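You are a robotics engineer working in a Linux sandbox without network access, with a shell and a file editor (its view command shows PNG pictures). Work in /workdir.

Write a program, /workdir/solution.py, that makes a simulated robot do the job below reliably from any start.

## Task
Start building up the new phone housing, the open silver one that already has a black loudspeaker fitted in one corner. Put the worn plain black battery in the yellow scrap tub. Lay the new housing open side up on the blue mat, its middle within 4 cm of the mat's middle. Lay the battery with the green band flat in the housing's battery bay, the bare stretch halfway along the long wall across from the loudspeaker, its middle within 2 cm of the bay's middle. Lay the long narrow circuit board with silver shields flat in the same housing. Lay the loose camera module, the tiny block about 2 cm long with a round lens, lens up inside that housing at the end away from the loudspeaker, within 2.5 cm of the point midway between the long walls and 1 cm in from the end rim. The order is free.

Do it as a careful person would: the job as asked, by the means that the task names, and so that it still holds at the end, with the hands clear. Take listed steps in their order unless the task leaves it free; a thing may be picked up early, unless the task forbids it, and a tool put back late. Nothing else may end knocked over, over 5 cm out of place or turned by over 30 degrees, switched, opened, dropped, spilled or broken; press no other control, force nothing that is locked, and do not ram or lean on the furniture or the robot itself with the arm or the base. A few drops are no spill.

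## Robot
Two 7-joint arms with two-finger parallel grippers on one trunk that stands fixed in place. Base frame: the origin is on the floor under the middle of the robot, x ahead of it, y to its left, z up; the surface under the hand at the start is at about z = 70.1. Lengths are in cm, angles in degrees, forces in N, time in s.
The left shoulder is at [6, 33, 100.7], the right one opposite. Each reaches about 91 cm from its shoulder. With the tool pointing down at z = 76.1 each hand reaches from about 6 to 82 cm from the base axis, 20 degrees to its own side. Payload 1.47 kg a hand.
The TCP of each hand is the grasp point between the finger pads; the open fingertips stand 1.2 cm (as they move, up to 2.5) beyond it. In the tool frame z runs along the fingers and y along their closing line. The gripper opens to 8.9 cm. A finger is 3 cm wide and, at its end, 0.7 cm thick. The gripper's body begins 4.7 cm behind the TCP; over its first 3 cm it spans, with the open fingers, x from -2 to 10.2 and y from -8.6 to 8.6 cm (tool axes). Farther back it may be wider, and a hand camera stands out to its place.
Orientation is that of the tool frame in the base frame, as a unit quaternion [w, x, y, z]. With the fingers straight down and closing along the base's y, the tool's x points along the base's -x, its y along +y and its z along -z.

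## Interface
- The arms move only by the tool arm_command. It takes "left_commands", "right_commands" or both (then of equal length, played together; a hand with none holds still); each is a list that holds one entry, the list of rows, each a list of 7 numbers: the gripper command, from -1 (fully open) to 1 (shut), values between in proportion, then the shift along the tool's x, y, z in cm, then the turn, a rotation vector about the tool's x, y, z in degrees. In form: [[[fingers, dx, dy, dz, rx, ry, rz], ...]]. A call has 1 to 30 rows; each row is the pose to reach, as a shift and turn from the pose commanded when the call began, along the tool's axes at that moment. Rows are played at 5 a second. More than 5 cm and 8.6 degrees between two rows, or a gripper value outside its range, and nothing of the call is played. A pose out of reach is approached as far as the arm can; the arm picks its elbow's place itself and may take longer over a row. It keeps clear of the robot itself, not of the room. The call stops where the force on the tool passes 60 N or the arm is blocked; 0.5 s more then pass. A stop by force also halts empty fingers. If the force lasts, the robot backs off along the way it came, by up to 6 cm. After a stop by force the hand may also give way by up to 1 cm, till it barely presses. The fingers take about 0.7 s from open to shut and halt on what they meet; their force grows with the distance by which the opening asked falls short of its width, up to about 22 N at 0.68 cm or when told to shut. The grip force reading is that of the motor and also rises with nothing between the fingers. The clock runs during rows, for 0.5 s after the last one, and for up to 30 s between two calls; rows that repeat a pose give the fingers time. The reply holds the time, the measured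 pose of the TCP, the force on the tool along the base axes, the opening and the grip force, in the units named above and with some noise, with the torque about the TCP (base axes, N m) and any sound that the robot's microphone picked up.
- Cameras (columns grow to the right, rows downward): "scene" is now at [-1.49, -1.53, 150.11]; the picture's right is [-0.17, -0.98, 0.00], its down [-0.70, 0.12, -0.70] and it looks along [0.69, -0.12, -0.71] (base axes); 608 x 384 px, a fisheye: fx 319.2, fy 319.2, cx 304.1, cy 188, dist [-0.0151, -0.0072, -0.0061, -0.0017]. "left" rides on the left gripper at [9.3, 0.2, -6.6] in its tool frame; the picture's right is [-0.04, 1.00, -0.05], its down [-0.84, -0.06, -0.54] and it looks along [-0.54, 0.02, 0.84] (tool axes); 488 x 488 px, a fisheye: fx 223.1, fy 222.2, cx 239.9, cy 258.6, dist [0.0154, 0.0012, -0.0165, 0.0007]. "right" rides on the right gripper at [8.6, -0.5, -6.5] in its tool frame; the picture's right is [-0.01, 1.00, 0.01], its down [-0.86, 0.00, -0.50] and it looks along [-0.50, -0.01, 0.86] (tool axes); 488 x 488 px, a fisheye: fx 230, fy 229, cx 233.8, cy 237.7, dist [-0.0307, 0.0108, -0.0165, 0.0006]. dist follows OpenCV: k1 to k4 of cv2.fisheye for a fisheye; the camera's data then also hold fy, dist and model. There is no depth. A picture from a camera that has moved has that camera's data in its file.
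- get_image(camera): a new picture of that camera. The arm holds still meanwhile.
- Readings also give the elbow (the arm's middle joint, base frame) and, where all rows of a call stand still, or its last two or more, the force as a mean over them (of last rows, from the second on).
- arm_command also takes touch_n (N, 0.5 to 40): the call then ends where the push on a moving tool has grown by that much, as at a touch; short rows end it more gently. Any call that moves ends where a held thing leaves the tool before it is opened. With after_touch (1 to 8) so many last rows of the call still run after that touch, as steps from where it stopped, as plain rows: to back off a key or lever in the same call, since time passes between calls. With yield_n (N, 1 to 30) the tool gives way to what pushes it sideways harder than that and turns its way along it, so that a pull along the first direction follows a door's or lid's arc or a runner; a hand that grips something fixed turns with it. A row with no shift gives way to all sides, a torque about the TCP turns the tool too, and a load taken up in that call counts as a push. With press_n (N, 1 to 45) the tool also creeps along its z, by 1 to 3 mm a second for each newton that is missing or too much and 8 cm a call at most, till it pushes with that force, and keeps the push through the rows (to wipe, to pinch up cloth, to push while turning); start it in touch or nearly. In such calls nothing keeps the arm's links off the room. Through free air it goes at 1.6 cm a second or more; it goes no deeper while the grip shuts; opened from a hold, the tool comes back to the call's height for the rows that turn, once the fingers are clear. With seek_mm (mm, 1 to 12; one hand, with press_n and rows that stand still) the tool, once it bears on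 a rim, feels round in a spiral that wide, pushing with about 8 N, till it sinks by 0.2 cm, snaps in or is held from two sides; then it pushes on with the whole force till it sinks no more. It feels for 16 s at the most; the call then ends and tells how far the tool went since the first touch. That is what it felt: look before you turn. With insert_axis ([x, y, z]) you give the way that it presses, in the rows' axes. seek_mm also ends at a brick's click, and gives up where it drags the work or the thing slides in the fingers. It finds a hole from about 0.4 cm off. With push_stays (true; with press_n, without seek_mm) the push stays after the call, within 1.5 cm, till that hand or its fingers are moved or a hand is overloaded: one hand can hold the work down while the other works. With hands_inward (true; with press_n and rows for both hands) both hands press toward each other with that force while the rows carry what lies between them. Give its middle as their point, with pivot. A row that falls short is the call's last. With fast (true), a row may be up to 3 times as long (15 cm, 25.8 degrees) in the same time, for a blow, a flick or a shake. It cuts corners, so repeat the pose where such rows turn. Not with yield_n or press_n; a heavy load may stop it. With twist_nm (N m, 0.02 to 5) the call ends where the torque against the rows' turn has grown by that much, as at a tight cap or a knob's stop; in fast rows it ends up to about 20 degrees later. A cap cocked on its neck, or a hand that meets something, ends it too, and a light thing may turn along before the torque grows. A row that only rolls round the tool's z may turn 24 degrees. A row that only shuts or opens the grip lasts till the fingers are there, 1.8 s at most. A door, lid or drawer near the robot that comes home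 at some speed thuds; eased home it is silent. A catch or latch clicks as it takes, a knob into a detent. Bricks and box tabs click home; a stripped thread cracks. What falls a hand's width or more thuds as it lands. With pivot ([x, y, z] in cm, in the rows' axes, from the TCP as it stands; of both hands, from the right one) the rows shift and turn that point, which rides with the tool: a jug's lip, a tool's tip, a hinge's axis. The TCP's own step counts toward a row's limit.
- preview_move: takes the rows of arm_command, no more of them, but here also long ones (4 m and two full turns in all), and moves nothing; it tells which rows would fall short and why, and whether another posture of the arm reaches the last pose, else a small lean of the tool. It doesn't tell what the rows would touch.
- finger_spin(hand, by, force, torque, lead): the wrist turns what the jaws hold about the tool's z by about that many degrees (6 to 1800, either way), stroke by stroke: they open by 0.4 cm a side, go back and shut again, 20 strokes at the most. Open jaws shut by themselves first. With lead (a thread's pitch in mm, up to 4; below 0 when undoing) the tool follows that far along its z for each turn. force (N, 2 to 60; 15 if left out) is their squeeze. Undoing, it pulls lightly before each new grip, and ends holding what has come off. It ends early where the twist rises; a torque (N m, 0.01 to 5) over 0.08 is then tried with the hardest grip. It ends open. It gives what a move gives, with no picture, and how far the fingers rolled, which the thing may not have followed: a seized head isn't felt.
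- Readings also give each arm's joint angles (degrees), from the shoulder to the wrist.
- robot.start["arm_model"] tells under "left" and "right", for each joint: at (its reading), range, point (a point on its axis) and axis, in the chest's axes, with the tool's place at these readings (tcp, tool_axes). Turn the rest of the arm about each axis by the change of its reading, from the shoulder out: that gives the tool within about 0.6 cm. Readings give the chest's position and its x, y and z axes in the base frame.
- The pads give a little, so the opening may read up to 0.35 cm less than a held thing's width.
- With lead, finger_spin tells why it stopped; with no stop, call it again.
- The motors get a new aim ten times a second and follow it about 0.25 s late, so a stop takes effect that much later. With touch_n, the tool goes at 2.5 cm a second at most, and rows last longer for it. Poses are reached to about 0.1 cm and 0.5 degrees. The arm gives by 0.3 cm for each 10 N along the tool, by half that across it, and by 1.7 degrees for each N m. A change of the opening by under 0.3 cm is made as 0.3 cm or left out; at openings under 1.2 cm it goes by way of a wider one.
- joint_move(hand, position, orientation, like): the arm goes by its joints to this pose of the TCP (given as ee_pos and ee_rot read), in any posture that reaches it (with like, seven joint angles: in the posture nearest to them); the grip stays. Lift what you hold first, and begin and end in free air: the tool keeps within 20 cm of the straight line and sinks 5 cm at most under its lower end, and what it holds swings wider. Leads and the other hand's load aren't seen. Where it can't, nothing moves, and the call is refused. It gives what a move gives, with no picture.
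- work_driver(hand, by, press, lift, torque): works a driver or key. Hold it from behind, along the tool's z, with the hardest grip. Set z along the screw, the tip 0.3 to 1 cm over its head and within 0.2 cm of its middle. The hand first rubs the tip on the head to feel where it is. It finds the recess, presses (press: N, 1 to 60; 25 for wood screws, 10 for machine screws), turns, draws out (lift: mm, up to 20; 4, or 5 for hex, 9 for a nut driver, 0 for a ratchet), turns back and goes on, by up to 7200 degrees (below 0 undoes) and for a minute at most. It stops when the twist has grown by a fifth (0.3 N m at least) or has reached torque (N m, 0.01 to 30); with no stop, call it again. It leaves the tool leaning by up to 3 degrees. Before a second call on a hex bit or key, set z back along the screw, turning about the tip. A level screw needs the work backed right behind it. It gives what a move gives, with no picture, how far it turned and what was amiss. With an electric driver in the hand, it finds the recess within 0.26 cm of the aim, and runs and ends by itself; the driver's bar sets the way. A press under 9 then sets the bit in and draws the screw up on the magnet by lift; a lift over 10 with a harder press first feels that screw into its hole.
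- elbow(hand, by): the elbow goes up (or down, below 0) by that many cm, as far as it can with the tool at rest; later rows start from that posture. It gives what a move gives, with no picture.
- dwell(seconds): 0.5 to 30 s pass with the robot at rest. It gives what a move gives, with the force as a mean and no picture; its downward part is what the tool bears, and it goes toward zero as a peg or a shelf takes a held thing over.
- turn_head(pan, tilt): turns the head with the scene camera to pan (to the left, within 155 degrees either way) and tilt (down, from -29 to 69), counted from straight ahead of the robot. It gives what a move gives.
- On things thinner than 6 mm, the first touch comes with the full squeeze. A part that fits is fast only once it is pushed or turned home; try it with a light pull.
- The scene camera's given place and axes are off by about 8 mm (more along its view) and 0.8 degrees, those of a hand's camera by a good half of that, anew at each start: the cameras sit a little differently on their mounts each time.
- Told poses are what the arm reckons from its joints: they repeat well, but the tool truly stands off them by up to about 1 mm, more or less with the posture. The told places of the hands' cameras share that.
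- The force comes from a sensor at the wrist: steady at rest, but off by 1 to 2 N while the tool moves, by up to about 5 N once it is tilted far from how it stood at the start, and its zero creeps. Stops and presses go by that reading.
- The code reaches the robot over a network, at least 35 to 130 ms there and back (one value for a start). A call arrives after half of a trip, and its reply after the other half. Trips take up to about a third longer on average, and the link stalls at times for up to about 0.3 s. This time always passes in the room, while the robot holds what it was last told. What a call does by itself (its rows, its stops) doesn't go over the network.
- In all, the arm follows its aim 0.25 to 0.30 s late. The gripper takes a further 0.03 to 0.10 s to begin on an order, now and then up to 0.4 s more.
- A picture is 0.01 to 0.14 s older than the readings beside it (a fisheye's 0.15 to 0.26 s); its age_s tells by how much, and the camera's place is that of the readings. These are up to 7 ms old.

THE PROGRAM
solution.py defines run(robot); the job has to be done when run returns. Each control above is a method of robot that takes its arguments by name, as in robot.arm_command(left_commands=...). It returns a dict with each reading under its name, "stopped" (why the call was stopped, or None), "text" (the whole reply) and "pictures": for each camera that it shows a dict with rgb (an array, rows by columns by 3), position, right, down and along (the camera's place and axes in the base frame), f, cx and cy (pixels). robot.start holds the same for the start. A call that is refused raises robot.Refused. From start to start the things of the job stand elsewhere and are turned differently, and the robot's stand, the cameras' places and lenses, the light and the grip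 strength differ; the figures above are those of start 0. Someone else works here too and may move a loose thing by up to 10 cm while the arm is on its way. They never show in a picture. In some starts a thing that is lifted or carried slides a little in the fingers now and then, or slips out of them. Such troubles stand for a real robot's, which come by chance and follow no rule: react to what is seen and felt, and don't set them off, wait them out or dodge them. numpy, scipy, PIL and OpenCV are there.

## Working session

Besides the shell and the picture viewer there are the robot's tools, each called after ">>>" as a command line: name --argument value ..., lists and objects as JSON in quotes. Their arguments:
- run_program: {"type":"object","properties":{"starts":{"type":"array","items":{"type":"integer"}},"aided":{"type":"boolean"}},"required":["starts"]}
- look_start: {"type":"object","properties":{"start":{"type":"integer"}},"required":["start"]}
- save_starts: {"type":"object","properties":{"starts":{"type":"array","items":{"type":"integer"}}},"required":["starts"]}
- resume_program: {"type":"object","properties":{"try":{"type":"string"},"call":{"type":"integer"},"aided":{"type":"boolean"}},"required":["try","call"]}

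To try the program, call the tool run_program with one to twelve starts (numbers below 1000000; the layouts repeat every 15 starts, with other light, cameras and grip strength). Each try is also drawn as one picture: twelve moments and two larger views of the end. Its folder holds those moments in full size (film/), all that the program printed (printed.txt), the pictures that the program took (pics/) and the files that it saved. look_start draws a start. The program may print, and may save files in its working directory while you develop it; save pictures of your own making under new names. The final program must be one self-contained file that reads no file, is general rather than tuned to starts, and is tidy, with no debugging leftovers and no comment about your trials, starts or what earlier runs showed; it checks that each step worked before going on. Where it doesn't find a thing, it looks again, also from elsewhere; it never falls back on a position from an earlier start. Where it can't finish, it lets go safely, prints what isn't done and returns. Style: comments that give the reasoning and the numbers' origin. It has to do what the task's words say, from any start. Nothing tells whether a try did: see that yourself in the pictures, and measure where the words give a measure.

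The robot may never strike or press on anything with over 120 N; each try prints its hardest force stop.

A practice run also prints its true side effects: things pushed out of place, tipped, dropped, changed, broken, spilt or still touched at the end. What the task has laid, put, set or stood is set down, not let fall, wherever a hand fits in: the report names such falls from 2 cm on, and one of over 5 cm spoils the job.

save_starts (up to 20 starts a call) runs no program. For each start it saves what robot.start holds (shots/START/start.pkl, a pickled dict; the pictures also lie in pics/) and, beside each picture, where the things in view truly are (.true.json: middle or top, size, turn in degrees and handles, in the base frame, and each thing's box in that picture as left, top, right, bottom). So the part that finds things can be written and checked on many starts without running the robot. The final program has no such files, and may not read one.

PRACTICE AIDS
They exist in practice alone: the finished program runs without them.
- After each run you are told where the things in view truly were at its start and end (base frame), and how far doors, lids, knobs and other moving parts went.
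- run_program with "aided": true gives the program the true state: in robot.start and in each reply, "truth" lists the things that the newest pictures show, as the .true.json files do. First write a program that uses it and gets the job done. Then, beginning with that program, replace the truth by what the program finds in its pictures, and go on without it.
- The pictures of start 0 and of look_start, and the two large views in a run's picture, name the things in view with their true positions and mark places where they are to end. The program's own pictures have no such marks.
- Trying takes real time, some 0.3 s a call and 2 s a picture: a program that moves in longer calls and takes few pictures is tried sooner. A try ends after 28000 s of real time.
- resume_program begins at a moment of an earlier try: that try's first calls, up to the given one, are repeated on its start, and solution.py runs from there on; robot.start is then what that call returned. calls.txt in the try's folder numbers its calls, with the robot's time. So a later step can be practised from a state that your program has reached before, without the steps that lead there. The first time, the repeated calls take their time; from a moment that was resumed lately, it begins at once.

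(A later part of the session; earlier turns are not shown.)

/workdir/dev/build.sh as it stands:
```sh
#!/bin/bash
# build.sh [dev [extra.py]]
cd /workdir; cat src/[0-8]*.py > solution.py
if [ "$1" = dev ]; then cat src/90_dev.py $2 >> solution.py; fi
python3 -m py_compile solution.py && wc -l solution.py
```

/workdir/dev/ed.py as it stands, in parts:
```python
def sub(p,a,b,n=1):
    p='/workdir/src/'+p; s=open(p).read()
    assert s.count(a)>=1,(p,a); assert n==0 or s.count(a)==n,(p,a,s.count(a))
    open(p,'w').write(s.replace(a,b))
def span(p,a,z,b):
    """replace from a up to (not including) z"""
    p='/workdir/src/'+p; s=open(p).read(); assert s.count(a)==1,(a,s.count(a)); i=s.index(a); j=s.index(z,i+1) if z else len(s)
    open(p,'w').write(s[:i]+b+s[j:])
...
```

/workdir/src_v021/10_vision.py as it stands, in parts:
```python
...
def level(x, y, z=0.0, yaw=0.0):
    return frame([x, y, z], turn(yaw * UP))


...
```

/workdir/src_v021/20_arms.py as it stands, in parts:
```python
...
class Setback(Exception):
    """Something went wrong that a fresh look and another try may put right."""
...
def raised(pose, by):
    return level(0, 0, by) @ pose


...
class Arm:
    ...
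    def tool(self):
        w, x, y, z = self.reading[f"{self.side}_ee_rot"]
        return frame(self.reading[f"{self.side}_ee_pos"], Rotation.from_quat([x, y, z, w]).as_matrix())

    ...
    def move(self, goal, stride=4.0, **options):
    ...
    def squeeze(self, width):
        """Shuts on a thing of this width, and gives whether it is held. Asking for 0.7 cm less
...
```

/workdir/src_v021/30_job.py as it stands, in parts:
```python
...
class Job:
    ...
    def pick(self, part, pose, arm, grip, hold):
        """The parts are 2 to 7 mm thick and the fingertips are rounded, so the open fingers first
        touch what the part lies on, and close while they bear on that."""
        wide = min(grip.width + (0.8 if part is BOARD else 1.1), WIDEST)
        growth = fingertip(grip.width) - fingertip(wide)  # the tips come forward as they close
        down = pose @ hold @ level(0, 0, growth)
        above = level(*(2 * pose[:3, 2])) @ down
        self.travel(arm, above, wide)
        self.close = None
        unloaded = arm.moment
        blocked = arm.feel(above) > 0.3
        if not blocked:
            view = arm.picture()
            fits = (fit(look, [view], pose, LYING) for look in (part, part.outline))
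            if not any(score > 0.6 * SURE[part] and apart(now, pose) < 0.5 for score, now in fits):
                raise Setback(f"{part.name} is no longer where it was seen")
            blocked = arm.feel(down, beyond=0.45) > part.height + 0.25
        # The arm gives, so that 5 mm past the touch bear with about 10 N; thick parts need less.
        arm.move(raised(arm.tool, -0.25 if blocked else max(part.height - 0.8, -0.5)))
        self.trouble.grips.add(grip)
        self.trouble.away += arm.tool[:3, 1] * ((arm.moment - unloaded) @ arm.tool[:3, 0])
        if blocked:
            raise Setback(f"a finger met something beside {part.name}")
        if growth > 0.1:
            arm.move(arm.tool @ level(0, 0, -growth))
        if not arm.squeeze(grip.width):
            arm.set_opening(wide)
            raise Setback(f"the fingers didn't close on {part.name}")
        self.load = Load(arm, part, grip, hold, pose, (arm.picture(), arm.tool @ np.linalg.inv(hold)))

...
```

```bash
cd /workdir && cat src/90_dev.py; cat dev/x8.py; cat dev/x6.py; cat dev/x7.py; cat dev/ed.py; cat dev/ev.sh; cat dev/tr.py; cat dev/res.py
```

```text
# ======== dev recorder ========
import pickle as _pk, time as _tm, traceback as _tb
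_LOG=open('log.txt','w'); _T={}; _S={'n':0,'calls':0,'t':0,'last':None}
np.set_printoptions(precision=2,suppress=True,linewidth=220)
_NM={HOUSING:'new phone housing',BOARD:'logic board',MODULE:'camera module',NEW_BATTERY:'new phone battery',WORN_BATTERY:'worn phone battery'}
def _f(x):
    if isinstance(x,np.ndarray) and x.shape==(4,4): return '<%.2f %.2f %.2f y%.1f t%.1f>'%(*x[:3,3],yaw_of(x),min(tilt_of(x),180-tilt_of(x)))
    if isinstance(x,np.ndarray): return str(x) if x.size<14 else f'arr{x.shape}'
    if isinstance(x,(float,np.floating)): return '%.2f'%x
    if isinstance(x,Part): return x.name[4:]+'/o'*x.on_blue
    if isinstance(x,Grip): return f'G({x.u},{x.v},{x.yaw},{x.width})'
    if isinstance(x,Arm): return x.side
    if isinstance(x,View): return f'v{getattr(x,"n","?")}'
    if isinstance(x,Job): return ''
    if isinstance(x,dict): return '{'+' '.join(f'{_f(k)}:{_f(v)}' for k,v in x.items())+'}'
    if isinstance(x,(list,tuple)): return '['+' '.join(_f(y) for y in x[:5])+(' ..' if len(x)>5 else '')+']'
    if callable(x): return 'fn'
    return str(x)
def _log(*a): print('%3d %5.1f'%(_S['calls'],_S['t']),*map(_f,a),file=_LOG,flush=True)
def _tp(name):
    t=_T.get(name)
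    if t and 'centre' in t: return level(t['centre'][0],t['centre'][1],t['centre'][2]-t['size'][2]/2,t['yaw']+90)
def _err(part,P):
    part=[p for p in _NM if p.name==part.name][0]; T=_tp(_NM.get(part))
    if T is None or P is None: return ''
    d=within(T,P); return 'ERR %s yaw %.1f truetilt %s'%(d[:3,3],wrap(2*yaw_of(d))/2,_T[_NM[part]].get('tilt'))
class _Proxy:
    def __init__(s,r): s._r=r; s.start=r.start; s.Refused=r.Refused; _S['last']=r.start
    def __getattr__(s,k):
        fn=getattr(s._r,k)
        def call(**kw):
            try: r=fn(**kw)
            except s._r.Refused as e: _log('REFUSED',k,str(e)); raise
            _S['calls']+=1
            for t in r.get('truth') or []: _T[t['name']]=t
            if 'left_ee_pos' in r: _S['last']=r; _S['t']=r['t']
            ex=[l for l in r['text'].split('\n') if l and not l.startswith(('left_','right_','chest','head','t:','taken')) and 'allow' not in l and 'as much as was asked' not in l and 'stops so far' not in l]
            if k=='get_image':
                c=kw['camera']; p=dict(r['pictures'][c]); p['cam']=c; p['truth']=dict(_T); L=_S['last']
                if c!='scene':
                    w,x,y,z=L[c+'_ee_rot']; p['tool']=(np.array(L[c+'_ee_pos']),Rotation.from_quat([x,y,z,w]).as_matrix()); p['opening']=L[c+'_opening']
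                p['rgb']=cv2.imencode('.png',np.ascontiguousarray(p['rgb']))[1]
                _pk.dump(p,open(f'p{_S["n"]:03d}_{c}.pkl','wb')); _S['n']+=1
            elif k!='dwell':
                h=kw.get('hand') or ('left' if 'left_commands' in kw else 'right')
                _log('      .',k[:5],h[0],np.array(r[h+'_ee_pos']),'o',r[h+'_opening'],'F',np.array(r[h+'_ft_force']),'M',np.array(r[h+'_moment']),'el',np.array(r[h+'_elbow']).round(),'J',np.array(r[h+'_joint angles']).round().astype(int))
            if ex: _log('   !',' | '.join(ex)[:200])
            return r
        return call
def _wrap(owner,name,pre=False):
    fn=owner[name] if isinstance(owner,dict) else getattr(owner,name,None)
    if fn is None: return
    def w(*a,**k):
        if pre: _log('>',name,*a,*k.values())
        t=_tm.process_time(); r=fn(*a,**k)
        if name=='picture': r.n=_S['n']-1; return r
        if name=='calibrate' and r: _pk.dump(r,open('mounts.pkl','wb'))
        if name=='fit':
            if len(a[3])==2: _S.setdefault('inhand',[]).append(r); return r
            if r[0]>0.45 or len(a[3])==3: _log('   fit',a[0],a[1],len(a[3]),'->',r,'moved %.2f'%apart(a[2],r[1]),_err(a[0],r[1]))
            return r
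        if name=='look_at_load':
            if _S.get('inhand'):
                b=max(_S.pop('inhand'),key=lambda x:x[0]); _log('   inhand',a[1],b[0],'change',within(_S['exp'],b[1]),_err(_S['part'],b[1]),'| nominal',_err(_S['part'],_S['exp']))
            return r
        if name=='lies_right' and a[1] in SLOTS:
            H,P=_tp(_NM[HOUSING]),_tp(_NM[a[1]])
            _log('= lies_right',a[1],r,'local',within(a[0].seen[HOUSING],a[2]),'true',within(H,P) if H is not None and P is not None else '',_T.get(_NM[a[1]],{}).get('tilt')); return r
        if name=='plan': return r
        if not pre: _log('=',name,*a,'->',r,'(%.1fs)'%(_tm.process_time()-t),_err(a[1],r) if name=='locate' else '')
        return r
    def w2(job,*a,**k):
        _S['exp']=job.load.pose; _S['part']=job.load.part; return w(job,*a,**k)
    if isinstance(owner,dict): owner[name]=w
    else: setattr(owner,name,w2 if name=='look_at_load' else w)
for _n in ('fit','calibrate','find_mat','find_tubs'): _wrap(globals(),_n)
for _n in ('locate','lies_right','plan','tub_is_there','housing_shift','look_at_load'): _wrap(Job,_n)
for _n in ('pick','carry','lower','push','put_back','survey','dislodge','stage'): _wrap(Job,_n,True)
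for _n in ('feel','picture'): _wrap(Arm,_n)
_run=run
def run(robot):
    import builtins
    def pr(*a,**k):
        if 'file' in k or not str(a[0]).startswith('Trying'): builtins.print(*a,**k)
        if 'file' not in k: _log('PRINT',*a)
    globals()['print']=pr
    try: globals().get('_test',_run)(_Proxy(robot))
    except Exception: _log(_tb.format_exc()); raise
    _log('END pics',_S['n'],'cpu',_tm.process_time(),{k:_T[k] for k in ('blue silicone mat','scrap tub') if k in _T})
def _test(robot):
    arm=Arm(robot,'right'); part=WORN_BATTERY; grip=part.grips[1]; w=grip.width; rng=np.random.default_rng(1)
    R={}; z0=70.8; wide=w+1.1; growth=fingertip(w)-fingertip(wide)
    pose=level(50.1,-0.8,z0,0); down=pose@holding(grip,0,0)@level(0,0,growth)
    arm.asked=wide; arm.move(raised(down,1.0)); arm.feel(down,beyond=.45); arm.squeeze(w); arm.move(raised(arm.tool,1)); arm.move(level(0,11,0)@arm.tool); arm.move(raised(arm.tool,-0.9)); arm.set_opening(wide); arm.move(raised(arm.tool,1.5))
    def step(o,ev):
        arm.asked=o; s=arm.command([[0,0,0.002*k,0,0,0] for k in (1,2,3)],touch_n=15)
        if s: ev.append('%.1f:%s'%(o-w,'T' if 'asked' in s else 'L' if 'left the' in s else s.split('limit at')[-1][:5]))
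    for y in (-1.6,-1.2,-0.8,-0.6,-0.4,0,0.4):
      for pre in (0,0.2,.45):
        down=level(50.1,y,z0,0)@holding(part.grips[0],0,0)@level(0,0,growth)
        arm.asked=wide; arm.move(raised(down,1.0)); f=arm.feel(down,beyond=.45); ev=[]; zs=[tip_height(arm.tool,arm.opening)-z0]
        arm.move(raised(arm.tool,growth-pre))
        for o in (.8,.46,.12,-.25): step(w+o,ev); zs.append(tip_height(arm.tool,arm.opening)-z0)
        _log('RES',y,pre,'F %.1f'%arm.reading['right_ft_force'][2],np.array(zs),'drift',place_of(arm.tool)[:2]-[50.1,y],' '.join(ev))
        arm.move(raised(arm.tool,1.0))
    arm.asked=8.9; arm.move(level(-7,2,3)@arm.tool); arm.picture()
# deliberate drops during carries, to exercise the recovery
_carry=Job.carry; _left={}
_DROPS={HOUSING:[(3,13)],MODULE:[],BOARD:[(0.5,7)],NEW_BATTERY:[(0.5,8)],WORN_BATTERY:[]}
def _c(self,goal,height):
    load=self.load; d=apart(load.pose,goal)
    if 'rng' not in _left: _left['rng']=np.random.default_rng(int(self.robot.start['pictures']['scene']['rgb'].sum())%100000+globals().get('_SEED',0))
    if d>8 and _DROPS[load.part]:
        r=min(_left['rng'].uniform(*_DROPS[load.part][0]),d-1)
        try:
            load.arm.move(raised(load.arm.tool,height-load.pose[2,3]),stride=1); self.check_load()
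            n=int(max(d/2,np.abs(load.arm.coordinates(goal@load.hold)-load.arm.coordinates(load.arm.tool))[3:].sum()/7))+1
            load.arm.follow(raised(goal,height-goal[2,3])@load.hold,np.arange(1,n+1)/n*(1-r/d))
        finally: self.check_load()
        _DROPS[load.part].pop(0); _log('PRINT test drop',load.part,r)
        load.arm.set_opening(min(load.grip.width+0.6,8.9)); load.arm.set_opening(load.grip.width-0.8); self.check_load()
    return _carry(self,goal,height)
Job.carry=_c
# deliberate drops during the low crossing of the wall
_carry=Job.carry; _left={}
_DROPS={BOARD:1,NEW_BATTERY:1}
def _c(self,goal,height):
    load=self.load; d=apart(load.pose,goal)
    if 'rng' not in _left: _left['rng']=np.random.default_rng(int(self.robot.start['pictures']['scene']['rgb'].sum())%100000+globals().get('_SEED',0))
    if d>4 and height<goal[2,3]+2 and _DROPS.get(load.part):
        r=_left['rng'].uniform(0.5,d-1.2)
        try:
            n=int(d/2)+1
            load.arm.follow(raised(goal,height-goal[2,3])@load.hold,np.arange(1,n+1)/n*(1-r/d))
        finally: self.check_load()
        _DROPS[load.part]-=1; _log('PRINT test drop',load.part,r)
        load.arm.set_opening(min(load.grip.width+0.6,8.9)); load.arm.set_opening(load.grip.width-0.8); self.check_load()
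    return _carry(self,goal,height)
Job.carry=_c
def sub(p,a,b,n=1):
    p='/workdir/src/'+p; s=open(p).read()
    assert s.count(a)>=1,(p,a); assert n==0 or s.count(a)==n,(p,a,s.count(a))
    open(p,'w').write(s.replace(a,b))
def span(p,a,z,b):
    """replace from a up to (not including) z"""
    p='/workdir/src/'+p; s=open(p).read(); assert s.count(a)==1,(a,s.count(a)); i=s.index(a); j=s.index(z,i+1) if z else len(s)
    open(p,'w').write(s[:i]+b+s[j:])
V,T,A,J='10_vision.py','12_things.py','20_arms.py','30_job.py'
#!/bin/bash
cd /workdir/dev; ./lg.sh "$1" 'PRINT\|> push\|> stage\|Traceback' 200 | sed 's/Trying again: //; s/PRINT//; s/<.*>//; s/the //g; s/new //;s/circuit //;s/camera //; s/a finger met something beside/BLK/; s/fingers didn.t close on/MISS/; s/slipped out of fingers/SLIP/; s/is no longer where it was seen/GONE/;s/test drop/DROP/; s/> push/sl/; s/battery/bat/;s/housing/hou/; s/Done: all.*/DONE/; s/doesn.t lie as it was seen/NOTASSEEN/' | awk '/^==/{printf "\n%s: ",$2;next}{$2="";printf "%s;",$0}' | sed 's/  */ /g' | cut -c1-${2:-700}; echo
# tr.py run from to : compact trace of tries
import sys,re
L=open(f'/workdir/runs/{sys.argv[1]}/log.txt').read().split('\n'); a,b=map(int,sys.argv[2:4]); o=''; last=''
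for l in L:
    m=re.match(r'\s*(\d+) +\S+ +(.*)',l)
    if not m or not a<=int(m[1])<=b: continue
    s=m[2].replace(' t0.0','').replace('new ','').replace('circuit ','').replace('camera ','')
    if s.startswith('. arm'): last=re.search(r' o (\S+)',s)[1]
    elif s.startswith('= lies_right') and 'local' in s: print('\n'+m[1],s[13:].replace('local ','').replace('True','T').replace('False','F').replace('true ',''),end=' ')
    elif s.startswith('= locate') and ('worn' in s or len(sys.argv)>4): print('\n'+m[1],re.sub(r'\(.*s\)','',s[9:]),end=' ')
    elif s.startswith('> pick'): print(s.split()[2][:4],re.search(r'G\([^,]*',s)[0]+')',re.findall(r' t[\d.]+>',s) or '',end=' ')
    elif s.startswith('> push'): print('push',s.split()[2][:4],s.split('>')[-1],end=' ')
    elif s.startswith('= feel'): print('f'+s.split('->')[1].split()[0],end=' ')
    elif s.startswith('!'): print(s[:40],end=' ')
    elif s.startswith('PRINT'): print('o'+last,s.replace('PRINT','').replace('Trying again: ','').replace('the ','')[:24],end='|')
print()
# res.py run-glob : final verdict from the last recorded truth of aided runs
from rec import *
for d in sorted(glob.glob('/workdir/runs/'+sys.argv[1])):
    T=pickle.load(open(sorted(glob.glob(d+'/p[0-9]*.pkl'))[-1],'rb'))['truth']; H=tpose(T['new phone housing']); s=os.path.basename(d)
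    s+=' h %.1f t%d'%(np.hypot(*(H[:2,3]-T['blue silicone mat']['centre'][:2])),T['new phone housing']['tilt'])
    s+=' | w %.1f t%d'%(np.hypot(*(np.array(T['worn phone battery']['centre'][:2])-T['scrap tub']['top'][:2])),T['worn phone battery']['tilt'])
    for k in ('camera module','logic board','new phone battery'):
        L=S.within(H,tpose(T[k])); s+=' | %s %s y%.0f t%d'%(k[0],L[:3,3],S.yaw_of(L),T[k]['tilt'])
    print(s)
```

```bash
cd /workdir && grep -n -B14 -A6 'limit' runs/021_start152/log.txt | cut -c1-200 | head -80; ls runs | tail -20
```

```text
51- 80 119.8 = lies_right  worn battery <50.10 -0.80 70.77 y0.7 t0.0> -> False (0.0s) 
52- 80 119.8 > pick  worn battery <50.10 -0.80 70.77 y0.7 t0.0> right G(0,0,0,4.2) <0.00 0.00 2.38 y0.0 t0.0>
53- 81 122.2       . arm_c r [50.08 -0.76 79.55] o 5.29 F [ 0.4 -0.2 -0.7] M [0.03 0.08 0.  ] el [ 26. -29. 123.] J [  2  34  37 109 -28  46  54]
54- 82 126.0       . arm_c r [50.16 -0.84 74.97] o 5.29 F [ 0.2 -0.2 -0.1] M [0.03 0.04 0.01] el [ 28. -28. 121.] J [  4  39  35 109 -32  42  57]
55- 82 126.0 = feel right <50.10 -0.80 74.99 y0.7 t0.0> -> -0.02 (0.0s) 
56- 84 127.0    fit worn battery [v23] 3 -> [0.94 <50.03 -0.81 70.77 y0.5 t0.0>] moved 0.07 ERR [-0.07 -0.01 -0.08] yaw 0.5 truetilt 0
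57- 85 130.0       . arm_c r [50.11 -0.84 73.08] o 5.29 F [ 0.6 -0.3  0.4] M [0.02 0.09 0.01] el [ 28. -28. 120.] J [  5  41  33 109 -34  40  58]
58- 86 131.3       . arm_c r [50.1  -0.83 73.08] o 5.29 F [ 0.2 -0.5  0.6] M [ 0.06  0.06 -0.01] el [ 28. -28. 120.] J [  6  41  33 108 -34  40  58]
59- 86 131.3 = feel right <50.10 -0.80 72.99 y0.7 t0.0> -> 0.09 (0.0s) 
60- 87 132.1       . arm_c r [50.1  -0.78 73.07] o 5.37 F [-2.  -2.7  7.9] M [-0.05  0.18 -0.02] el [ 28. -28. 120.] J [  6  41  33 108 -34  40  58]
61- 88 132.8       . arm_c r [50.1  -0.78 73.07] o 5.37 F [-2.  -2.8  6.7] M [ 0.    0.14 -0.02] el [ 28. -28. 120.] J [  6  41  33 108 -34  40  58]
62- 89 134.0       . arm_c r [50.11 -0.63 73.15] o 4.91 F [-1.1 -0.7  6.6] M [0.06 0.2  0.01] el [ 28. -28. 120.] J [  6  41  33 108 -34  40  58]
63- 90 135.2       . arm_c r [50.14 -0.67 73.19] o 4.59 F [-1.3 -0.8  8. ] M [ 0.    0.19 -0.03] el [ 28. -28. 120.] J [  6  41  33 108 -34  40  58]
64- 91 136.2       . arm_c r [50.23 -0.72 73.27] o 4.24 F [ 0.  -2.   3.4] M [0.04 0.15 0.01] el [ 28. -28. 120.] J [  6  41  33 108 -34  40  58]
65: 91 136.2    ! stopped in row 2 (right hand): the force on the tool passed its limit at 126 N (the readings are from after the stop); the commanded pose is now the measured one
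66- 92 137.6       . arm_c r [50.19 -0.59 73.26] o 4.21 F [ 0.  -1.   2.9] M [0.1  0.16 0.  ] el [ 28. -28. 120.] J [  6  41  33 108 -34  40  58]
67- 93 138.8       . arm_c r [50.19 -0.59 73.27] o 4.21 F [ 0.  -1.   2.5] M [0.06 0.12 0.06] el [ 28. -28. 120.] J [  6  41  33 108 -34  40  58]
68- 95 139.8 > carry  <65.65 -21.44 70.78 y21.0 t0.0> 76.03
69- 96 141.7       . arm_c r [50.19 -0.68 78.32] o 4.21 F [ 0.6 -0.2 -0.9] M [0.02 0.11 0.01] el [ 26. -29. 122.] J [  3  35  36 109 -29  45  55]
70- 97 144.8       . arm_c r [ 65.77 -21.47  78.39] o 4.21 F [ 0.1 -0.2 -0.2] M [ 0.02  0.05 -0.01] el [ 30. -37. 118.] J [-17  45  35  91 -31  53   8]
71- 99 145.9    inhand v25 0.92 change <-0.13 -0.00 -0.04 y0.0 t0.4> ERR [-0.11 -0.06 -0.07] yaw -0.8 truetilt 0 | nominal ERR [ 0.02 -0.06 -0.03] yaw -0.8 truetilt 0
019_start139
019_start142
019_start144
019_start145
019_start146
019_start149
020_start145
020_start151
020_start152
020_start153
020_start155
020_start156
021_start151
021_start152
021_start155
021_start157
021_start158
021_start160
022_start152
023_start152
```

```bash
cd /workdir && cat src/12_things.py; sed -n 1,140p src/10_vision.py
```

```text
def is_blue(rgb):
    red, green, blue = np.moveaxis(rgb, -1, 0)
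    return (red < 0.58 * blue) & (green > red + 10) & (blue > 0.9 * green) & (blue > 35)


def is_yellow(rgb):
    red, green, blue = np.moveaxis(rgb, -1, 0)
    return (blue < 0.5 * red) & (green > blue + 0.22 * red) & (green < red) & (red > 40)


def greenness(rgb):
    return (rgb[1] - max(rgb[0], 0.8 * rgb[2])) / (rgb[1] + 30)


def goldness(view, pose, u, v):
    """How golden the most golden sixth of a square of 1 cm is."""
    rgb = view.sample(apply(pose @ level(u, v), Sheet(1, 1, 0.08, 0.2).points))[0]
    red, green, blue = np.moveaxis(rgb, -1, 0)
    return np.percentile((np.minimum(red, 1.3 * green) - blue) / (rgb.max(axis=2) + 30), 84)


def saturation(rgb):
    return np.ptp(rgb) / (rgb.max() + 30)


def colour_at(view, pose, u, v, length, width, height):
    points = apply(pose @ level(u, v), Sheet(length, width, min(length, width) / 6, height).points)
    return np.median(view.sample(points)[0], axis=(0, 1))


def plainest(views, pose):
    """The views in the order of how near and how nearly from above they show a place."""
    points = apply(pose, Sheet(4, 4, 2).points)
    return sorted(views, key=lambda view: -np.mean(view.sample(points)[1] * view.steepness(points)) ** 3
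                  / np.linalg.norm(place_of(view.pose) - place_of(pose)))


def shows_lens(view, pose):
    """Whether there is silver all round a dark lens, and a colourless cable."""
    angle, radius = np.meshgrid(np.arange(8) * np.pi / 4, np.linspace(0.1, 0.45, 8))
    rings = np.dstack([radius * np.cos(angle) - 0.46, radius * np.sin(angle), 0 * angle + 0.45])
    rgb = view.sample(apply(pose, rings))[0]
    lens, block = np.median(rgb[:3].mean(axis=2)), rgb[4:].min(axis=2).max(axis=0)
    cable = colour_at(view, pose, 0.5, 0, 0.4, 0.3, 0.15)
    return block.min() > 1.15 * lens + 10 and saturation(cable) < 0.35


def has_marks(part, views, pose):
    """Tells a part by its colours from other things with like edges."""
    views = plainest(views, pose)[:2]
    view = views[0]
    if part is MODULE:
        return any(shows_lens(view, pose) for view in views)
    if part is HOUSING:  # a black loudspeaker round a grey cover: the old housing has none
        def contrast(sign):
            one, cover, other = (colour_at(view, pose, sign * u, sign * -2.7, 0.7, 0.7, 0.4).mean()
                                 for u in (-6.9, -5.45, -4.0))
            return cover / (max(one, other) + 9)
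        return contrast(1) > max(1.15, contrast(-1))
    if part is BOARD:  # gold connectors beside colourless shields; glare can bleach one or the other
        gold = [[goldness(view, pose, u, v) - max(abs(goldness(view, pose, shield, -0.87)) for shield in (-3.6, 2.2))
                 for u, v in ((-4.7, -0.87), (3.4, -0.87), (4.0, 0.8))] for view in views]
        return np.max(gold, axis=0).mean() > 0.07
    # A battery is black (grey levels of 45 to 85); the worn one has no green, even just beyond its ends.
    black = [colour_at(view, pose, u, 0, 1.5, 3.4, 0.35) for u in (-3.5, -1, 1.5)]
    stripes = [3.5] if part is NEW_BATTERY else np.linspace(-5.5, 5.5, 12)
    green = max(greenness(colour_at(view, pose, u, 0, 0.5, 3.6, 0.35)) for u in stripes) - greenness(black[1])
    return (all(rgb.mean() < 125 and saturation(rgb) < 0.3 for rgb in black)
            and (green > 0.1) == (part is NEW_BATTERY))


def outlines(mask):
    return cv2.findContours(mask.astype(np.uint8), cv2.RETR_EXTERNAL, cv2.CHAIN_APPROX_NONE)[0]


def filled(mask):
    closed = cv2.morphologyEx(mask.astype(np.uint8), cv2.MORPH_CLOSE, square(2))
    return cv2.drawContours(closed, outlines(closed), -1, 1, cv2.FILLED)


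def boxes(mask, sheet, centre, radius):
    """Pose (u along it), length and width of each blob in a mask, largest first, without
    appendages thinner than twice `radius`."""
    disc = cv2.getStructuringElement(cv2.MORPH_ELLIPSE, square(radius / sheet.cell).shape)
    solid = cv2.morphologyEx(filled(mask), cv2.MORPH_OPEN, disc)
    for outline in sorted(outlines(solid), key=cv2.contourArea, reverse=True):
        (column, row), size, yaw = cv2.minAreaRect(outline)
        pose = centre @ level(sheet.u[0] + column * sheet.cell, sheet.v[0] + row * sheet.cell, 0,
                              yaw + 90 * (size[1] > size[0]))
        yield pose, max(size) * sheet.cell, min(size) * sheet.cell


def colour_share(test, views, points):
    """For each point, the share of the views that see it in which it has a colour."""
    hits, total = 0, 1e-6
    for view in views:
        rgb, clear = view.sample(points)
        weight = clear * view.steepness(points) ** 4
        hits, total = hits + weight * test(cv2.blur(rgb, (3, 3))), total + weight
    return hits / total


def find_mat(views, height):
    """The mat's pose (x away from the robot, y along it), its depth and its length, or None."""
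    sheet, centre = Sheet(80, 120, 0.25), level(55, 0, height)
    blue = colour_share(is_blue, views, apply(centre, sheet.points)) > 0.4
    for pose, length, depth in boxes(blue, sheet, centre, 1.5):
        if length * depth > 700:  # about half of the mat's 45 x 30 cm
            return level(*place_of(pose), wrap(2 * (yaw_of(pose) - 90)) / 2), depth, length
    return None


TUB_HEIGHT = 4.5  # give or take 0.3


def find_tubs(views, centre, span, slack=0):
    """Pose, length and width of what is yellow and about 14 x 8.5 cm. On the plane of the rim
    all views agree on its outline; from one side only, it looks up to `slack` larger."""
    sheet = Sheet(span, span, span / 300, TUB_HEIGHT)
    yellow = colour_share(lambda rgb: filled(is_yellow(rgb)), views, apply(centre, sheet.points)) > 0.9
    return [box for box in boxes(yellow, sheet, centre, 2.6)  # printed suns and brass tools are thinner
            if 11 < box[1] < 17 + slack and 6.5 < box[2] < 11 + slack]


def silhouette(view, pose, length, width, height):
    """The pixels that a box covers."""
    corners = product(np.linspace(-0.5, 0.5, 7) * length, np.linspace(-0.5, 0.5, 5) * width, (0, height))
    hull = cv2.convexHull(view.pixels(apply(pose, list(corners))).round().astype(np.int32))
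    return cv2.fillConvexPoly(np.zeros(view.grey.shape, np.uint8), hull, 1) > 0


# ------------------------------------------------------------------------------- calibration

def match_spot(spot, window):
    """Offset (cells) of a small picture from the middle of a larger one, if it is unmistakable."""
    likeness = cv2.matchTemplate(window, spot, cv2.TM_CCOEFF_NORMED)
    _, best, _, (x, y) = cv2.minMaxLoc(likeness)
    reach = len(likeness) // 2
    if best < 0.85 or max(abs(x - reach), abs(y - reach)) == reach:
        return None
    n = likeness[y - 1:y + 2, x - 1:x + 2].copy()
    skew = (n[0, 0] + n[2, 2] - n[0, 2] - n[2, 0]) / 4
    bend = np.array([[n[1, 0] + n[1, 2] - 2 * best, skew], [skew, n[0, 1] + n[2, 1] - 2 * best]])
    likeness[max(y - 4, 0):y + 5, max(x - 4, 0):x + 5] = 0
    if np.linalg.eigvalsh(bend).max() > -0.012 or likeness.max() > best - 0.06:
        return None  # a mere line, or a repeating pattern
    return [x - reach, y - reach] - np.linalg.solve(bend, [n[1, 2] - n[1, 0], n[2, 1] - n[0, 1]]) / 2


def track_corners(views, centre):
    """Rays to corners on the bench that show in three views or more: corners x views x 3,
    zero where a view doesn't show a corner."""
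    sheet = Sheet(56, 70, 0.1)
    points = apply(centre, sheet.points)
    half, reach = 11, 31  # cells: spots of 2.3 cm, sought up to 2 cm off
    tops = []
    for view in views:
        rgb, clear = view.sample(points)
        usable = (clear * view.steepness(points) > 0.62).astype(np.uint8)
        tops.append((cv2.GaussianBlur(rgb, (0, 0), 0.8), cv2.erode(usable, square(half + 1))))
    unused = np.zeros(points.shape[:2], np.uint8)
    unused[reach:-reach, reach:-reach] = 1
    tracks = []
    for top, usable in tops:
        corners = cv2.goodFeaturesToTrack(top.mean(axis=2), 150, 0.004, 14, mask=usable & unused, blockSize=9)
        for x, y in [] if corners is None else corners.reshape(-1, 2).astype(int).tolist():
            spot = top[y - half:y + half + 1, x - half:x + half + 1]
            rays = np.zeros((len(views), 3))
            for ray, view, (other, shown) in zip(rays, views, tops):
                window = other[y - reach:y + reach + 1, x - reach:x + reach + 1]
                offset = match_spot(spot, window) if shown[y, x] else None
                if offset is not None:
                    ray[:] = view.rays(view.pixels(points[y, x] + centre[:3, :2] @ offset * sheet.cell))
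            if rays.any(axis=1).sum() >= 3:
                tracks.append(rays)
                cv2.circle(unused, (x, y), 10, 0, -1)
    return np.array(tracks)


def calibrate(views, centre):
    """Each hand camera's mounting error (some 5 mm and half a degree), by making the rays to
    each corner on the bench meet. None if they can't be made to."""
    rays = track_corners(views, centre)
    if len(rays) < 30:
        return None
    shown = rays.any(axis=2)
    cameras = sorted({view.camera for view in views})
    noise = 0.04  # of a ray's miss, and of where the arm truly stood for a view
    spread = np.r_[np.full(6 * len(cameras), 0.45), np.full(3 * len(views), noise)]

    def mounts(x):
        return dict(zip(cameras, x[:6 * len(cameras)].reshape(-1, 6)))

    def meet(x, weight):
        """By how much each ray misses the point that is nearest to all rays of its corner."""
        for view in views:
            view.mount(mounts(x)[view.camera])
        poses = np.array([view.pose for view in views])
        eyes = poses[:, :3, 3] + x[6 * len(cameras):].reshape(-1, 3)
        along = np.einsum("jab,kjb->kja", poses[:, :3, :3], rays)
        across = np.eye(3) - along[..., None] * along[..., None, :]
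        weighed = across * weight[..., None, None]
        points = np.linalg.solve(weighed.sum(axis=1) + 1e-9 * np.eye(3),
                                 np.einsum("kjab,jb->ka", weighed, eyes)[..., None])[..., 0]
        return np.einsum("kjab,kjb->kja", across, points[:, None] - eyes)

    def residuals(x, weight):
        misses = meet(x, weight) * np.sqrt(weight)[..., None]
        return np.r_[misses[shown].ravel() / noise, x / spread]

    x, weight = np.zeros(len(spread)), shown.astype(float)
    for tolerance in (0.4, 0.15, 0.06, noise):  # false matches lose their weight step by step
        weight = shown / (1 + (meet(x, weight) ** 2).sum(axis=2) / tolerance ** 2) ** 2
        x = least_squares(residuals, x, args=(weight,), method="lm", max_nfev=4 * (len(x) + 1)).x
    misses = np.linalg.norm(meet(x, weight), axis=2)[shown]
    return mounts(x) if np.median(misses) < 2 * noise else None
"""Starts the build of a phone: scraps the worn battery, lays the new housing on the mat and
lays the camera module, the circuit board and the new battery into it.

The parts have only 2 to 4 mm of play in the housing, so the program first calibrates the hand
cameras on the bench itself and feels the mat's height. Each part is then found by fitting a
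small drawing of it to the pictures, and is moved in a loop of "look, move it, look again"
until it is seen where it belongs.

Lengths are in cm and angles in degrees. A pose is a 4 x 4 matrix in the base frame. A part's
own frame has its origin in the middle of its underside, u along it and v across it.
"""
from contextlib import suppress
from dataclasses import dataclass, replace
from itertools import cycle, islice, product

import cv2
import numpy as np
from scipy.optimize import least_squares
from scipy.spatial.transform import Rotation

UP = np.array([0.0, 0.0, 1.0])


# ---------------------------------------------------------------------------------- geometry

def wrap(angle):
    return (angle + 180) % 360 - 180


def bearing(vector):
    return np.degrees(np.arctan2(vector[1], vector[0]))


def turn(vector):
    return Rotation.from_rotvec(vector, degrees=True).as_matrix()


def step_toward(vector, length):
    return turn(bearing(vector) * UP) @ [length, 0, 0]


def frame(position, rotation):
    pose = np.eye(4)
    pose[:3, :3], pose[:3, 3] = rotation, position
    return pose


def level(x, y, z=0.0, yaw=0.0):
    return frame([x, y, z], turn(yaw * UP))


def place_of(pose):
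    return pose[:3, 3].copy()


def yaw_of(pose):
    return bearing(pose[:, 0])


def tilt_of(pose):
    return np.degrees(np.arccos(np.clip(pose[2, 2], -1, 1)))


def levelled(pose, by=180):
    """The pose with its tilt lessened by up to this angle."""
    axis = np.cross(pose[:3, 2], UP)
    lessen = turn(axis / max(np.linalg.norm(axis), 1e-9) * min(by, tilt_of(pose)))
    return frame(place_of(pose), lessen @ pose[:3, :3])


def apply(pose, points):
    return np.asarray(points) @ pose[:3, :3].T + pose[:3, 3]


def within(outer, pose):
    """The pose as seen from the frame `outer`."""
    return np.linalg.inv(outer) @ pose


def apart(a, b):
    return np.hypot(*(a[:2, 3] - b[:2, 3]))


def alike(a, b):
    """Whether two poses differ by no more than a nudge."""
    return apart(a, b) < 0.8 and abs(yaw_of(within(a, b))) < 10


class Sheet:
    """A grid on a plane of a frame. Pictures sampled on it are true-to-scale top views."""

    def __init__(self, length, width, cell, height=0.0):
        self.cell, self.height = cell, height
        self.u, self.v = (cell * np.arange(-round(size / 2 / cell), round(size / 2 / cell) + 1)
                          for size in (length, width))
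        u, v = np.meshgrid(self.u, self.v)
        self.points = np.dstack([u, v, np.full_like(u, height)])


# ------------------------------------------------------------------------------------- parts

@dataclass(frozen=True)
class Patch:
    """A box in a part's drawing. Only which side of an edge is darker matters."""
    u0: float
    u1: float
    v0: float
    v1: float
    foot: float
    top: float
    shade: float
    radius: float = 0.0  # of its corners


@dataclass(frozen=True)
class Grip:
    """Where the fingers' middle goes, their turn against the part, and the width they meet."""
    u: float
    v: float
    yaw: float
    width: float


@dataclass(frozen=True)
class Part:
    name: str
    length: float
    width: float
    height: float
    cell: float  # grid step for searching: about half the finest detail that tells it apart
    body: tuple
    details: tuple
    grips: tuple
    on_blue: bool = False  # whether the drawing shows how blue things are, not how bright
    photo: tuple = ()      # (view, pose) of an earlier picture that stands in for the drawing

    @property
    def outline(self):
        """The part as it shows against the blue mat, whatever the glare and whatever lies in it."""
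        return replace(self, body=tuple(replace(patch, shade=BLACK) for patch in self.body), details=(), on_blue=True)
```

```bash
cd /workdir && sed -n 140,402p src/10_vision.py
```

```text
        return replace(self, body=tuple(replace(patch, shade=BLACK) for patch in self.body), details=(), on_blue=True)


# All sizes below are measured on rectified close-ups of the parts.
BLACK, GREY, PALE = 50, 105, 150

HOUSING = Part("the new housing", 15.8, 7.8, 0.7, 0.16, (
    Patch(-7.9, 7.9, -3.9, 3.9, 0.66, 0.66, PALE, 0.9),      # rim; the walls mirror what is round them
), (
    Patch(5.95, 7.45, -3.4, -2.05, 0.06, 0.08, BLACK),       # camera seat
    Patch(6.25, 7.25, -3.2, -2.2, 0.08, 0.1, PALE, 0.5),     # its ring
    Patch(-7.7, -6.4, -0.75, 3.15, 0.06, 0.25, BLACK),       # charging board
    Patch(-7.6, -6.4, -0.65, 0.85, 0.3, 0.4, GREY),
    Patch(-7.65, -6.6, 2.35, 3.1, 0.3, 0.4, GREY),
    Patch(-3.2, -2.6, -2.9, -2.35, 0.3, 0.4, BLACK),         # loudspeaker
    Patch(-4.4, -3.15, -3.55, -2.25, 0.06, 0.4, BLACK),
    Patch(-7.6, -4.35, -3.55, -1.44, 0.06, 0.4, BLACK),
    Patch(-6.2, -4.68, -3.38, -1.7, 0.45, 0.45, PALE),
    Patch(-7.4, 7.4, 3.6, 3.68, 0.5, 0.6, BLACK),            # dark lining of the walls
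    Patch(-7.4, 7.4, -3.68, -3.6, 0.5, 0.6, BLACK),
    Patch(-7.85, -7.7, -3.4, 3.4, 0.1, 0.5, BLACK),
    Patch(-7.7, -6.45, 3.42, 3.65, 0.1, 0.45, BLACK),
    Patch(5.8, 7.5, 3.48, 3.65, 0.1, 0.45, BLACK),
    Patch(5.8, 7.5, -3.65, -3.48, 0.1, 0.45, BLACK),
    Patch(7.4, 7.75, -3.5, 3.5, 0.1, 0.45, BLACK),
), tuple(Grip(u, 0, 0, 7.8) for u in (-0.5, 2, -3)))

BOARD = Part("the circuit board", 10.0, 3.5, 0.25, 0.11, (
    Patch(-5.0, 5.0, -1.75, 0.03, 0.0, 0.1, BLACK),          # long strip
    Patch(3.6, 5.0, -1.75, 1.75, 0.0, 0.1, BLACK),           # head, which makes it an L
), (
    Patch(-4.85, -4.55, -1.5, -0.2, 0.2, 0.2, GREY),         # gold connectors
    Patch(3.27, 3.55, -1.5, -0.25, 0.2, 0.2, GREY),
    Patch(3.87, 4.18, -1.55, 1.55, 0.2, 0.2, GREY),
    Patch(-4.45, -2.0, -1.65, -0.07, 0.25, 0.25, PALE),      # shields
    Patch(-1.72, -0.1, -1.65, -0.07, 0.25, 0.25, GREY),
    Patch(0.2, 3.05, -1.65, -0.07, 0.25, 0.25, PALE),
), tuple(Grip(u, -0.87, 0, 1.75) for u in (0.3, -3, 1.7)))

MODULE = Part("the camera module", 1.85, 0.95, 0.55, 0.07, (
    Patch(0.0, 0.88, -0.28, 0.28, 0.0, 0.15, BLACK),         # flat cable
    Patch(-0.92, 0.0, -0.46, 0.46, 0.0, 0.42, PALE),         # block
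), (
    Patch(-0.76, -0.16, -0.3, 0.3, 0.42, 0.53, BLACK, 0.3),  # lens
), (Grip(-0.46, 0, 0, 0.92), Grip(-1.3, 0, 0, 0.92), Grip(0.4, 0, 0, 0.92)))

CELL_BODY = (Patch(-5.0, 5.0, -2.1, 2.1, 0.0, 0.35, BLACK),)
CELL_GRIPS = tuple(Grip(u, 0, 0, 4.2) for u in (0, -2.8, 2.8))
GREEN_BAND = Patch(2.8, 4.25, -2.1, 2.1, 0.35, 0.35, GREY)
NEW_BATTERY = Part("the new battery", 10.0, 4.2, 0.35, 0.2, CELL_BODY, (GREEN_BAND,), CELL_GRIPS)
WORN_BATTERY = Part("the worn battery", 10.0, 4.2, 0.35, 0.2, CELL_BODY, (), CELL_GRIPS)


# ------------------------------------------------------------------------------------ vision

def fingertip(opening):
    """How far the fingertips stand beyond the TCP: they swing on 5.5 cm links, from 1.2 cm
    when wide open to 2.5 cm when nearly shut (measured by touching the mat)."""
    return np.sqrt(5.47 ** 2 - ((opening - 1.75) / 2) ** 2) - 2.95


def colour_cast(rgb):
    """A camera's gain in each channel, taking the bench and the other pale things as grey."""
    brightest = rgb.max(axis=2)
    pale = rgb[(rgb.min(axis=2) > 0.65 * brightest) & (brightest > 70) & (brightest < 250)]
    return np.median(pale / pale.mean(axis=1, keepdims=True), axis=0) if len(pale) else np.ones(3, np.float32)


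class View:
    """A fisheye picture and where it was taken from."""
    RIM = 1.35  # rad; the distortion polynomial isn't to be trusted beyond the picture's edge

    def __init__(self, camera, picture, cast=None):
        self.camera = camera
        rgb = np.ascontiguousarray(picture["rgb"], np.float32)
        self.cast = colour_cast(rgb) if cast is None else cast
        self.rgb = np.minimum(rgb / self.cast, np.float32(255 / self.cast.max()))  # glare stays white
        # In the brightest channel the blue mat is as light as the white bench.
        self.grey = self.rgb.max(axis=2)
        self.blue = 0.7 * (self.rgb[..., 2] - self.rgb[..., 0])  # about 100 on the mat, 0 on greys
        self.focal = np.array([picture["f"], picture["fy"]])
        self.centre = np.array([picture["cx"], picture["cy"]])
        self.distortion = np.r_[np.asarray(picture["dist"])[::-1], 1.0]
        axes = np.column_stack([picture["right"], picture["down"], picture["along"]])
        self.told = frame(picture["position"], Rotation.from_matrix(axes).as_matrix())
        self.pose = self.told
        self.clear = np.ones(self.grey.shape, np.float32)

    def mount(self, error):
        """Applies the camera's mounting error: a shift and a turn in its own axes."""
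        self.pose = self.told @ frame(error[:3], turn(error[3:]))

    def hide_gripper(self, tool, opening):
        """Masks the black corners, the gripper's body and the fingers (3 cm wide)."""
        pixels = np.dstack(np.meshgrid(*map(np.arange, self.grey.shape[::-1])))
        camera = within(tool, self.pose)
        eye, rays = place_of(camera), self.rays(pixels) @ camera[:3, :3].T
        back = np.maximum(-rays[..., 0], 1e-6)
        enters, leaves = (eye[0] - 1.7) / back, (eye[0] + 1.7) / back
        passes_tips = (fingertip(opening) + 0.2 - eye[2]) / np.maximum(rays[..., 2], 1e-6)
        first, last = (np.abs(eye[1] + rays[..., 1] * t) for t in (enters, np.minimum(leaves, passes_tips)))
        thickness = np.where(eye[2] + rays[..., 2] * enters > -1.7, 1.6, 5)  # pad, or its links
        fingers = (enters < passes_tips) & (last > opening / 2 - 0.1) & (first < opening / 2 + thickness)
        body = back > 2.5 * rays[..., 2]
        corners = np.linalg.norm(pixels - self.centre, axis=2) > 0.475 * len(pixels)
        self.clear = (~(fingers | body | corners)).astype(np.float32)

    def pixels(self, points):
        q = (points - self.pose[:3, 3]) @ self.pose[:3, :3]
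        radius = np.maximum(np.hypot(q[..., 0], q[..., 1]), 1e-9)
        angle = np.arctan2(radius, q[..., 2])
        bent = angle * np.polyval(self.distortion, np.minimum(angle, self.RIM) ** 2)
        return q[..., :2] * (bent / radius)[..., None] * self.focal + self.centre

    def rays(self, pixels):
        """Unit rays in the camera's own axes."""
        m = (pixels - self.centre) / self.focal
        angle = bent = np.maximum(np.linalg.norm(m, axis=-1, keepdims=True), 1e-9)
        for _ in range(6):
            angle = bent / np.polyval(self.distortion, np.minimum(angle, self.RIM) ** 2)
        return np.concatenate([m * np.sin(angle) / bent, np.cos(angle)], axis=-1)

    def sample(self, points, layer="rgb"):
        """A layer of the picture at a grid of points, and which of these are in plain view."""
        at = self.pixels(points).astype(np.float32)
        return (cv2.remap(getattr(self, layer), at, None, cv2.INTER_LINEAR),
                cv2.remap(self.clear, at, None, cv2.INTER_NEAREST))

    def steepness(self, points):
        """Cosine of the angle between the line of sight and the vertical."""
        sight = self.pose[:3, 3] - points
        return (sight[..., 2] / np.linalg.norm(sight, axis=-1)).astype(np.float32)


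def square(radius):
    return np.ones((2 * int(radius) + 1,) * 2, np.uint8)


def edges(grey, blur):
    """Edge directions, dark to light. Any step well over 15 grey levels (the grain is a few)
    counts the same, so glare and shadow on the shiny parts matter little."""
    smooth = cv2.GaussianBlur(grey, (0, 0), blur)
    step = np.dstack(np.gradient(smooth)[::-1]) * np.float32(blur * np.sqrt(2 * np.pi))
    return step / np.sqrt(power(step) + 15 ** 2)[..., None]


def power(field):
    return field[..., 0] ** 2 + field[..., 1] ** 2


def seen_edges(part, view, points, blur):
    shades, clear = view.sample(points, "blue" if part.on_blue else "grey")
    return edges(shades, blur), cv2.erode(clear, square(2 * blur))


def drawn_shades(part, sheet, eye):
    """A part's drawing as seen from `eye` (in the part's frame)."""
    shades = np.full(sheet.points.shape[:2], PALE, np.float32)
    for patch in part.body + part.details:
        for z in np.unique(np.linspace(patch.foot, patch.top, 3)):
            scale = (eye[2] - z) / (eye[2] - sheet.height)
            u, v = eye[0] + (sheet.u - eye[0]) * scale, eye[1] + (sheet.v[:, None] - eye[1]) * scale
            du = np.maximum(patch.u0 - u, u - patch.u1) + patch.radius
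            dv = np.maximum(patch.v0 - v, v - patch.v1) + patch.radius
            depth = patch.radius - np.where((du > 0) & (dv > 0), np.hypot(du, dv), np.maximum(du, dv))
            shades += (patch.shade - shades) * np.clip(depth / sheet.cell + 0.5, 0, 1)
    return shades


def drawn_edges(part, sheet, eye, blur):
    """The edges that a part should show, and the band round them in which a picture is compared."""
    if part.photo:  # only what is on the part itself: the background will be another
        view, pose = part.photo
        field, clear = seen_edges(part, view, apply(pose, sheet.points), blur)
        on_part = drawn_shades(part.outline, sheet, eye) < GREY
        return field, clear * cv2.erode(on_part.astype(np.float32), square(2 * blur))
    field = edges(drawn_shades(part, sheet, eye), blur)
    return field, cv2.dilate((power(field) > 0.2).astype(np.float32), square(blur))


def by_score(match):
    return match[0]


def search(part, views, centre, length, width, count):
    """The likeliest level poses of a part in an area about `centre`, as (score, pose)."""
    blur = 1.3
    sheet = Sheet(length + part.length, width + part.length, part.cell, part.height / 2)
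    points = apply(centre, sheet.points)
    field, total = 0, 1e-6
    for view in views:
        seen, clear = seen_edges(part, view, points, blur)
        weight = clear * view.steepness(points) ** 8  # slanted views smear what has height
        field, total = field + seen * weight[..., None], total + weight
    field = field / total[..., None]
    energy = power(field)

    span = np.hypot(part.length, part.width) + 8 * part.cell
    stamp = Sheet(span, span, part.cell, sheet.height)
    drawn, band = drawn_edges(part, stamp, 1e3 * UP, blur)
    middle = (len(stamp.u) // 2,) * 2
    best, best_yaw = np.zeros_like(energy), np.zeros_like(energy)
    # Steps of yaw that leave the part's ends at most one and a half cells off.
    for yaw in np.linspace(0, 360, int(part.length / part.cell), endpoint=False):
        spin = cv2.getRotationMatrix2D(middle, -yaw, 1)
        turned = cv2.warpAffine(drawn, spin, band.shape) @ turn(-yaw * UP)[:2, :2].astype(np.float32)
        shared = sum(cv2.filter2D(field[..., k], -1, turned[..., k]) for k in (0, 1))
        nearby = cv2.filter2D(energy, -1, cv2.warpAffine(band, spin, band.shape))
        score = 2 * shared / (power(turned).sum() + nearby)
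        best_yaw[score > best] = yaw
        best = np.maximum(best, score)

    found = []
    for _ in range(count):
        _, score, _, (column, row) = cv2.minMaxLoc(best)
        found.append((score, centre @ level(sheet.u[column], sheet.v[row], 0, best_yaw[row, column])))
        cv2.circle(best, (column, row), int(1.1 / part.cell), 0, -1)
    return found


# The ways in which a fit may move a part: rows of shift and turn along its u, v and up axes.
FREE = np.eye(6)
LEVEL = FREE[[0, 1, 2, 5]]
LYING = FREE[[0, 1, 5]]


def fit(part, views, pose, freedom):
    """Refines a pose by Gauss-Newton steps on the edge fields, from coarse to fine.
    Gives (score, pose); the score is 1 for a perfect likeness and 0 for none."""
    blur = 1.5
    for cell in part.cell * np.array([1.2, 0.6, 0.35]):
        sheet = Sheet(part.length + 12 * cell, part.width + 12 * cell, cell, part.height / 2)
        models = []
        for view in views:
            eye = place_of(within(pose, view.pose))
            drawn, band = drawn_edges(part, sheet, eye, blur)
            inside = band > 0
            points = sheet.points[inside]
            # Motion of each point for each freedom, then as it shows on the sheet.
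            motion = freedom[:, :3] + np.cross(freedom[:, 3:], points[:, None])
            sight = (points - eye)[:, None]
            shift = motion[..., :2] - motion[..., 2:] * sight[..., :2] / sight[..., 2:]
            slope = np.stack(np.gradient(drawn, cell, axis=(1, 0)), axis=-1)[inside]
            models.append((view, inside, drawn[inside], np.einsum("ncd,nkd->nck", slope, shift)))
        for _ in range(8):
            normal, pull = np.eye(len(freedom)), np.zeros(len(freedom))
            shared = energy = shown = 1e-9
            for view, inside, drawn, jacobian in models:
                seen, clear = seen_edges(part, view, apply(pose, sheet.points), blur)
                use = clear[inside] > 0
                seen, rows = seen[inside][use], jacobian[use].reshape(-1, len(freedom))
                normal += rows.T @ rows
                pull += rows.T @ (drawn[use] - seen).ravel()
                shared += 2 * np.sum(seen * drawn[use])
                energy += power(seen).sum() + power(drawn[use]).sum()
                shown = max(shown, use.mean())
            step = 1.3 * np.linalg.solve(normal, pull) @ freedom  # real edges are softer than drawn
            travel = np.linalg.norm(step[:3]) + np.linalg.norm(step[3:]) * part.length / 2
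            step *= min(1, 3 * cell / max(travel, 1e-9))
            pose = pose @ frame(step[:3], turn(np.degrees(step[3:])))
            if travel < 0.1 * cell:
                break
    return shared / energy * min(1, shown / 0.5), pose
```

```bash
cd /workdir && grep RES runs/022_start152/log.txt | cut -c1-150 | head -60
```

```text
1036 1381.3 RES cur F 7.8 dz -0.03 -0.01 0.00 0.00 0.00 0.01 0.02 -0.02 0.00 0.00 -0.02 -0.01 0.02 -0.02 miss 0 ev -0.0:L
1036 1381.3 RES near F 8.1 dz 0.38 0.00 0.02 0.01 -0.02 0.01 0.01 -0.01 0.02 -0.02 0.00 0.03 0.02 0.00 miss 1 ev 0.1: 60 N/-0.3:L
1036 1381.3 RES nopre F 1.3 dz 0.03 -0.01 0.02 0.03 -0.01 0.03 0.01 0.02 0.00 -0.02 -0.01 0.02 0.01 0.03 miss 0 ev 
1036 1381.3 RES late F 7.5 dz 0.35 0.00 0.00 0.00 -0.01 0.01 0.01 0.00 0.01 0.02 0.00 -0.02 0.00 0.01 miss 1 ev 
1036 1381.3 RES late2 F 14.0 dz 0.00 0.01 -0.03 -0.05 -0.01 -0.01 0.01 0.02 0.01 0.01 0.00 -0.01 0.00 -0.01 miss 0 ev 
1036 1381.3 RES one F 8.1 dz 0.02 0.01 0.01 0.03 0.03 0.00 -0.02 0.02 0.01 0.00 0.03 0.01 -0.01 -0.01 miss 0 ev 
```

```bash
cd /workdir/dev && cat > e24.py <<'EOF'
from ed import *
span(J,'''        # The arm gives, so that 5 mm past the touch bear''','''        if not arm.squeeze(grip.width):''','''        arm.move(raised(arm.tool, -0.25))  # the arm gives: about 6 N, whose moment tells which finger bears
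        self.trouble.grips.add(grip)
        self.trouble.away += arm.tool[:3, 1] * ((arm.moment - unloaded) @ arm.tool[:3, 0])
        if blocked:
            raise Setback(f"a finger met something beside {part.name}")
        # Bearing any harder, a closing finger drags the hand off the middle and climbs the part's edge.
        arm.move(arm.tool @ level(0, 0, -growth - 0.12))
''')
sub(J,'''touch what the part lies on, and close while they bear on that."""''','''touch what the part lies on, and close while they bear lightly on that."""''')
EOF
python3 e24.py && cd .. && dev/build.sh dev
```

```text
1640 solution.py
```

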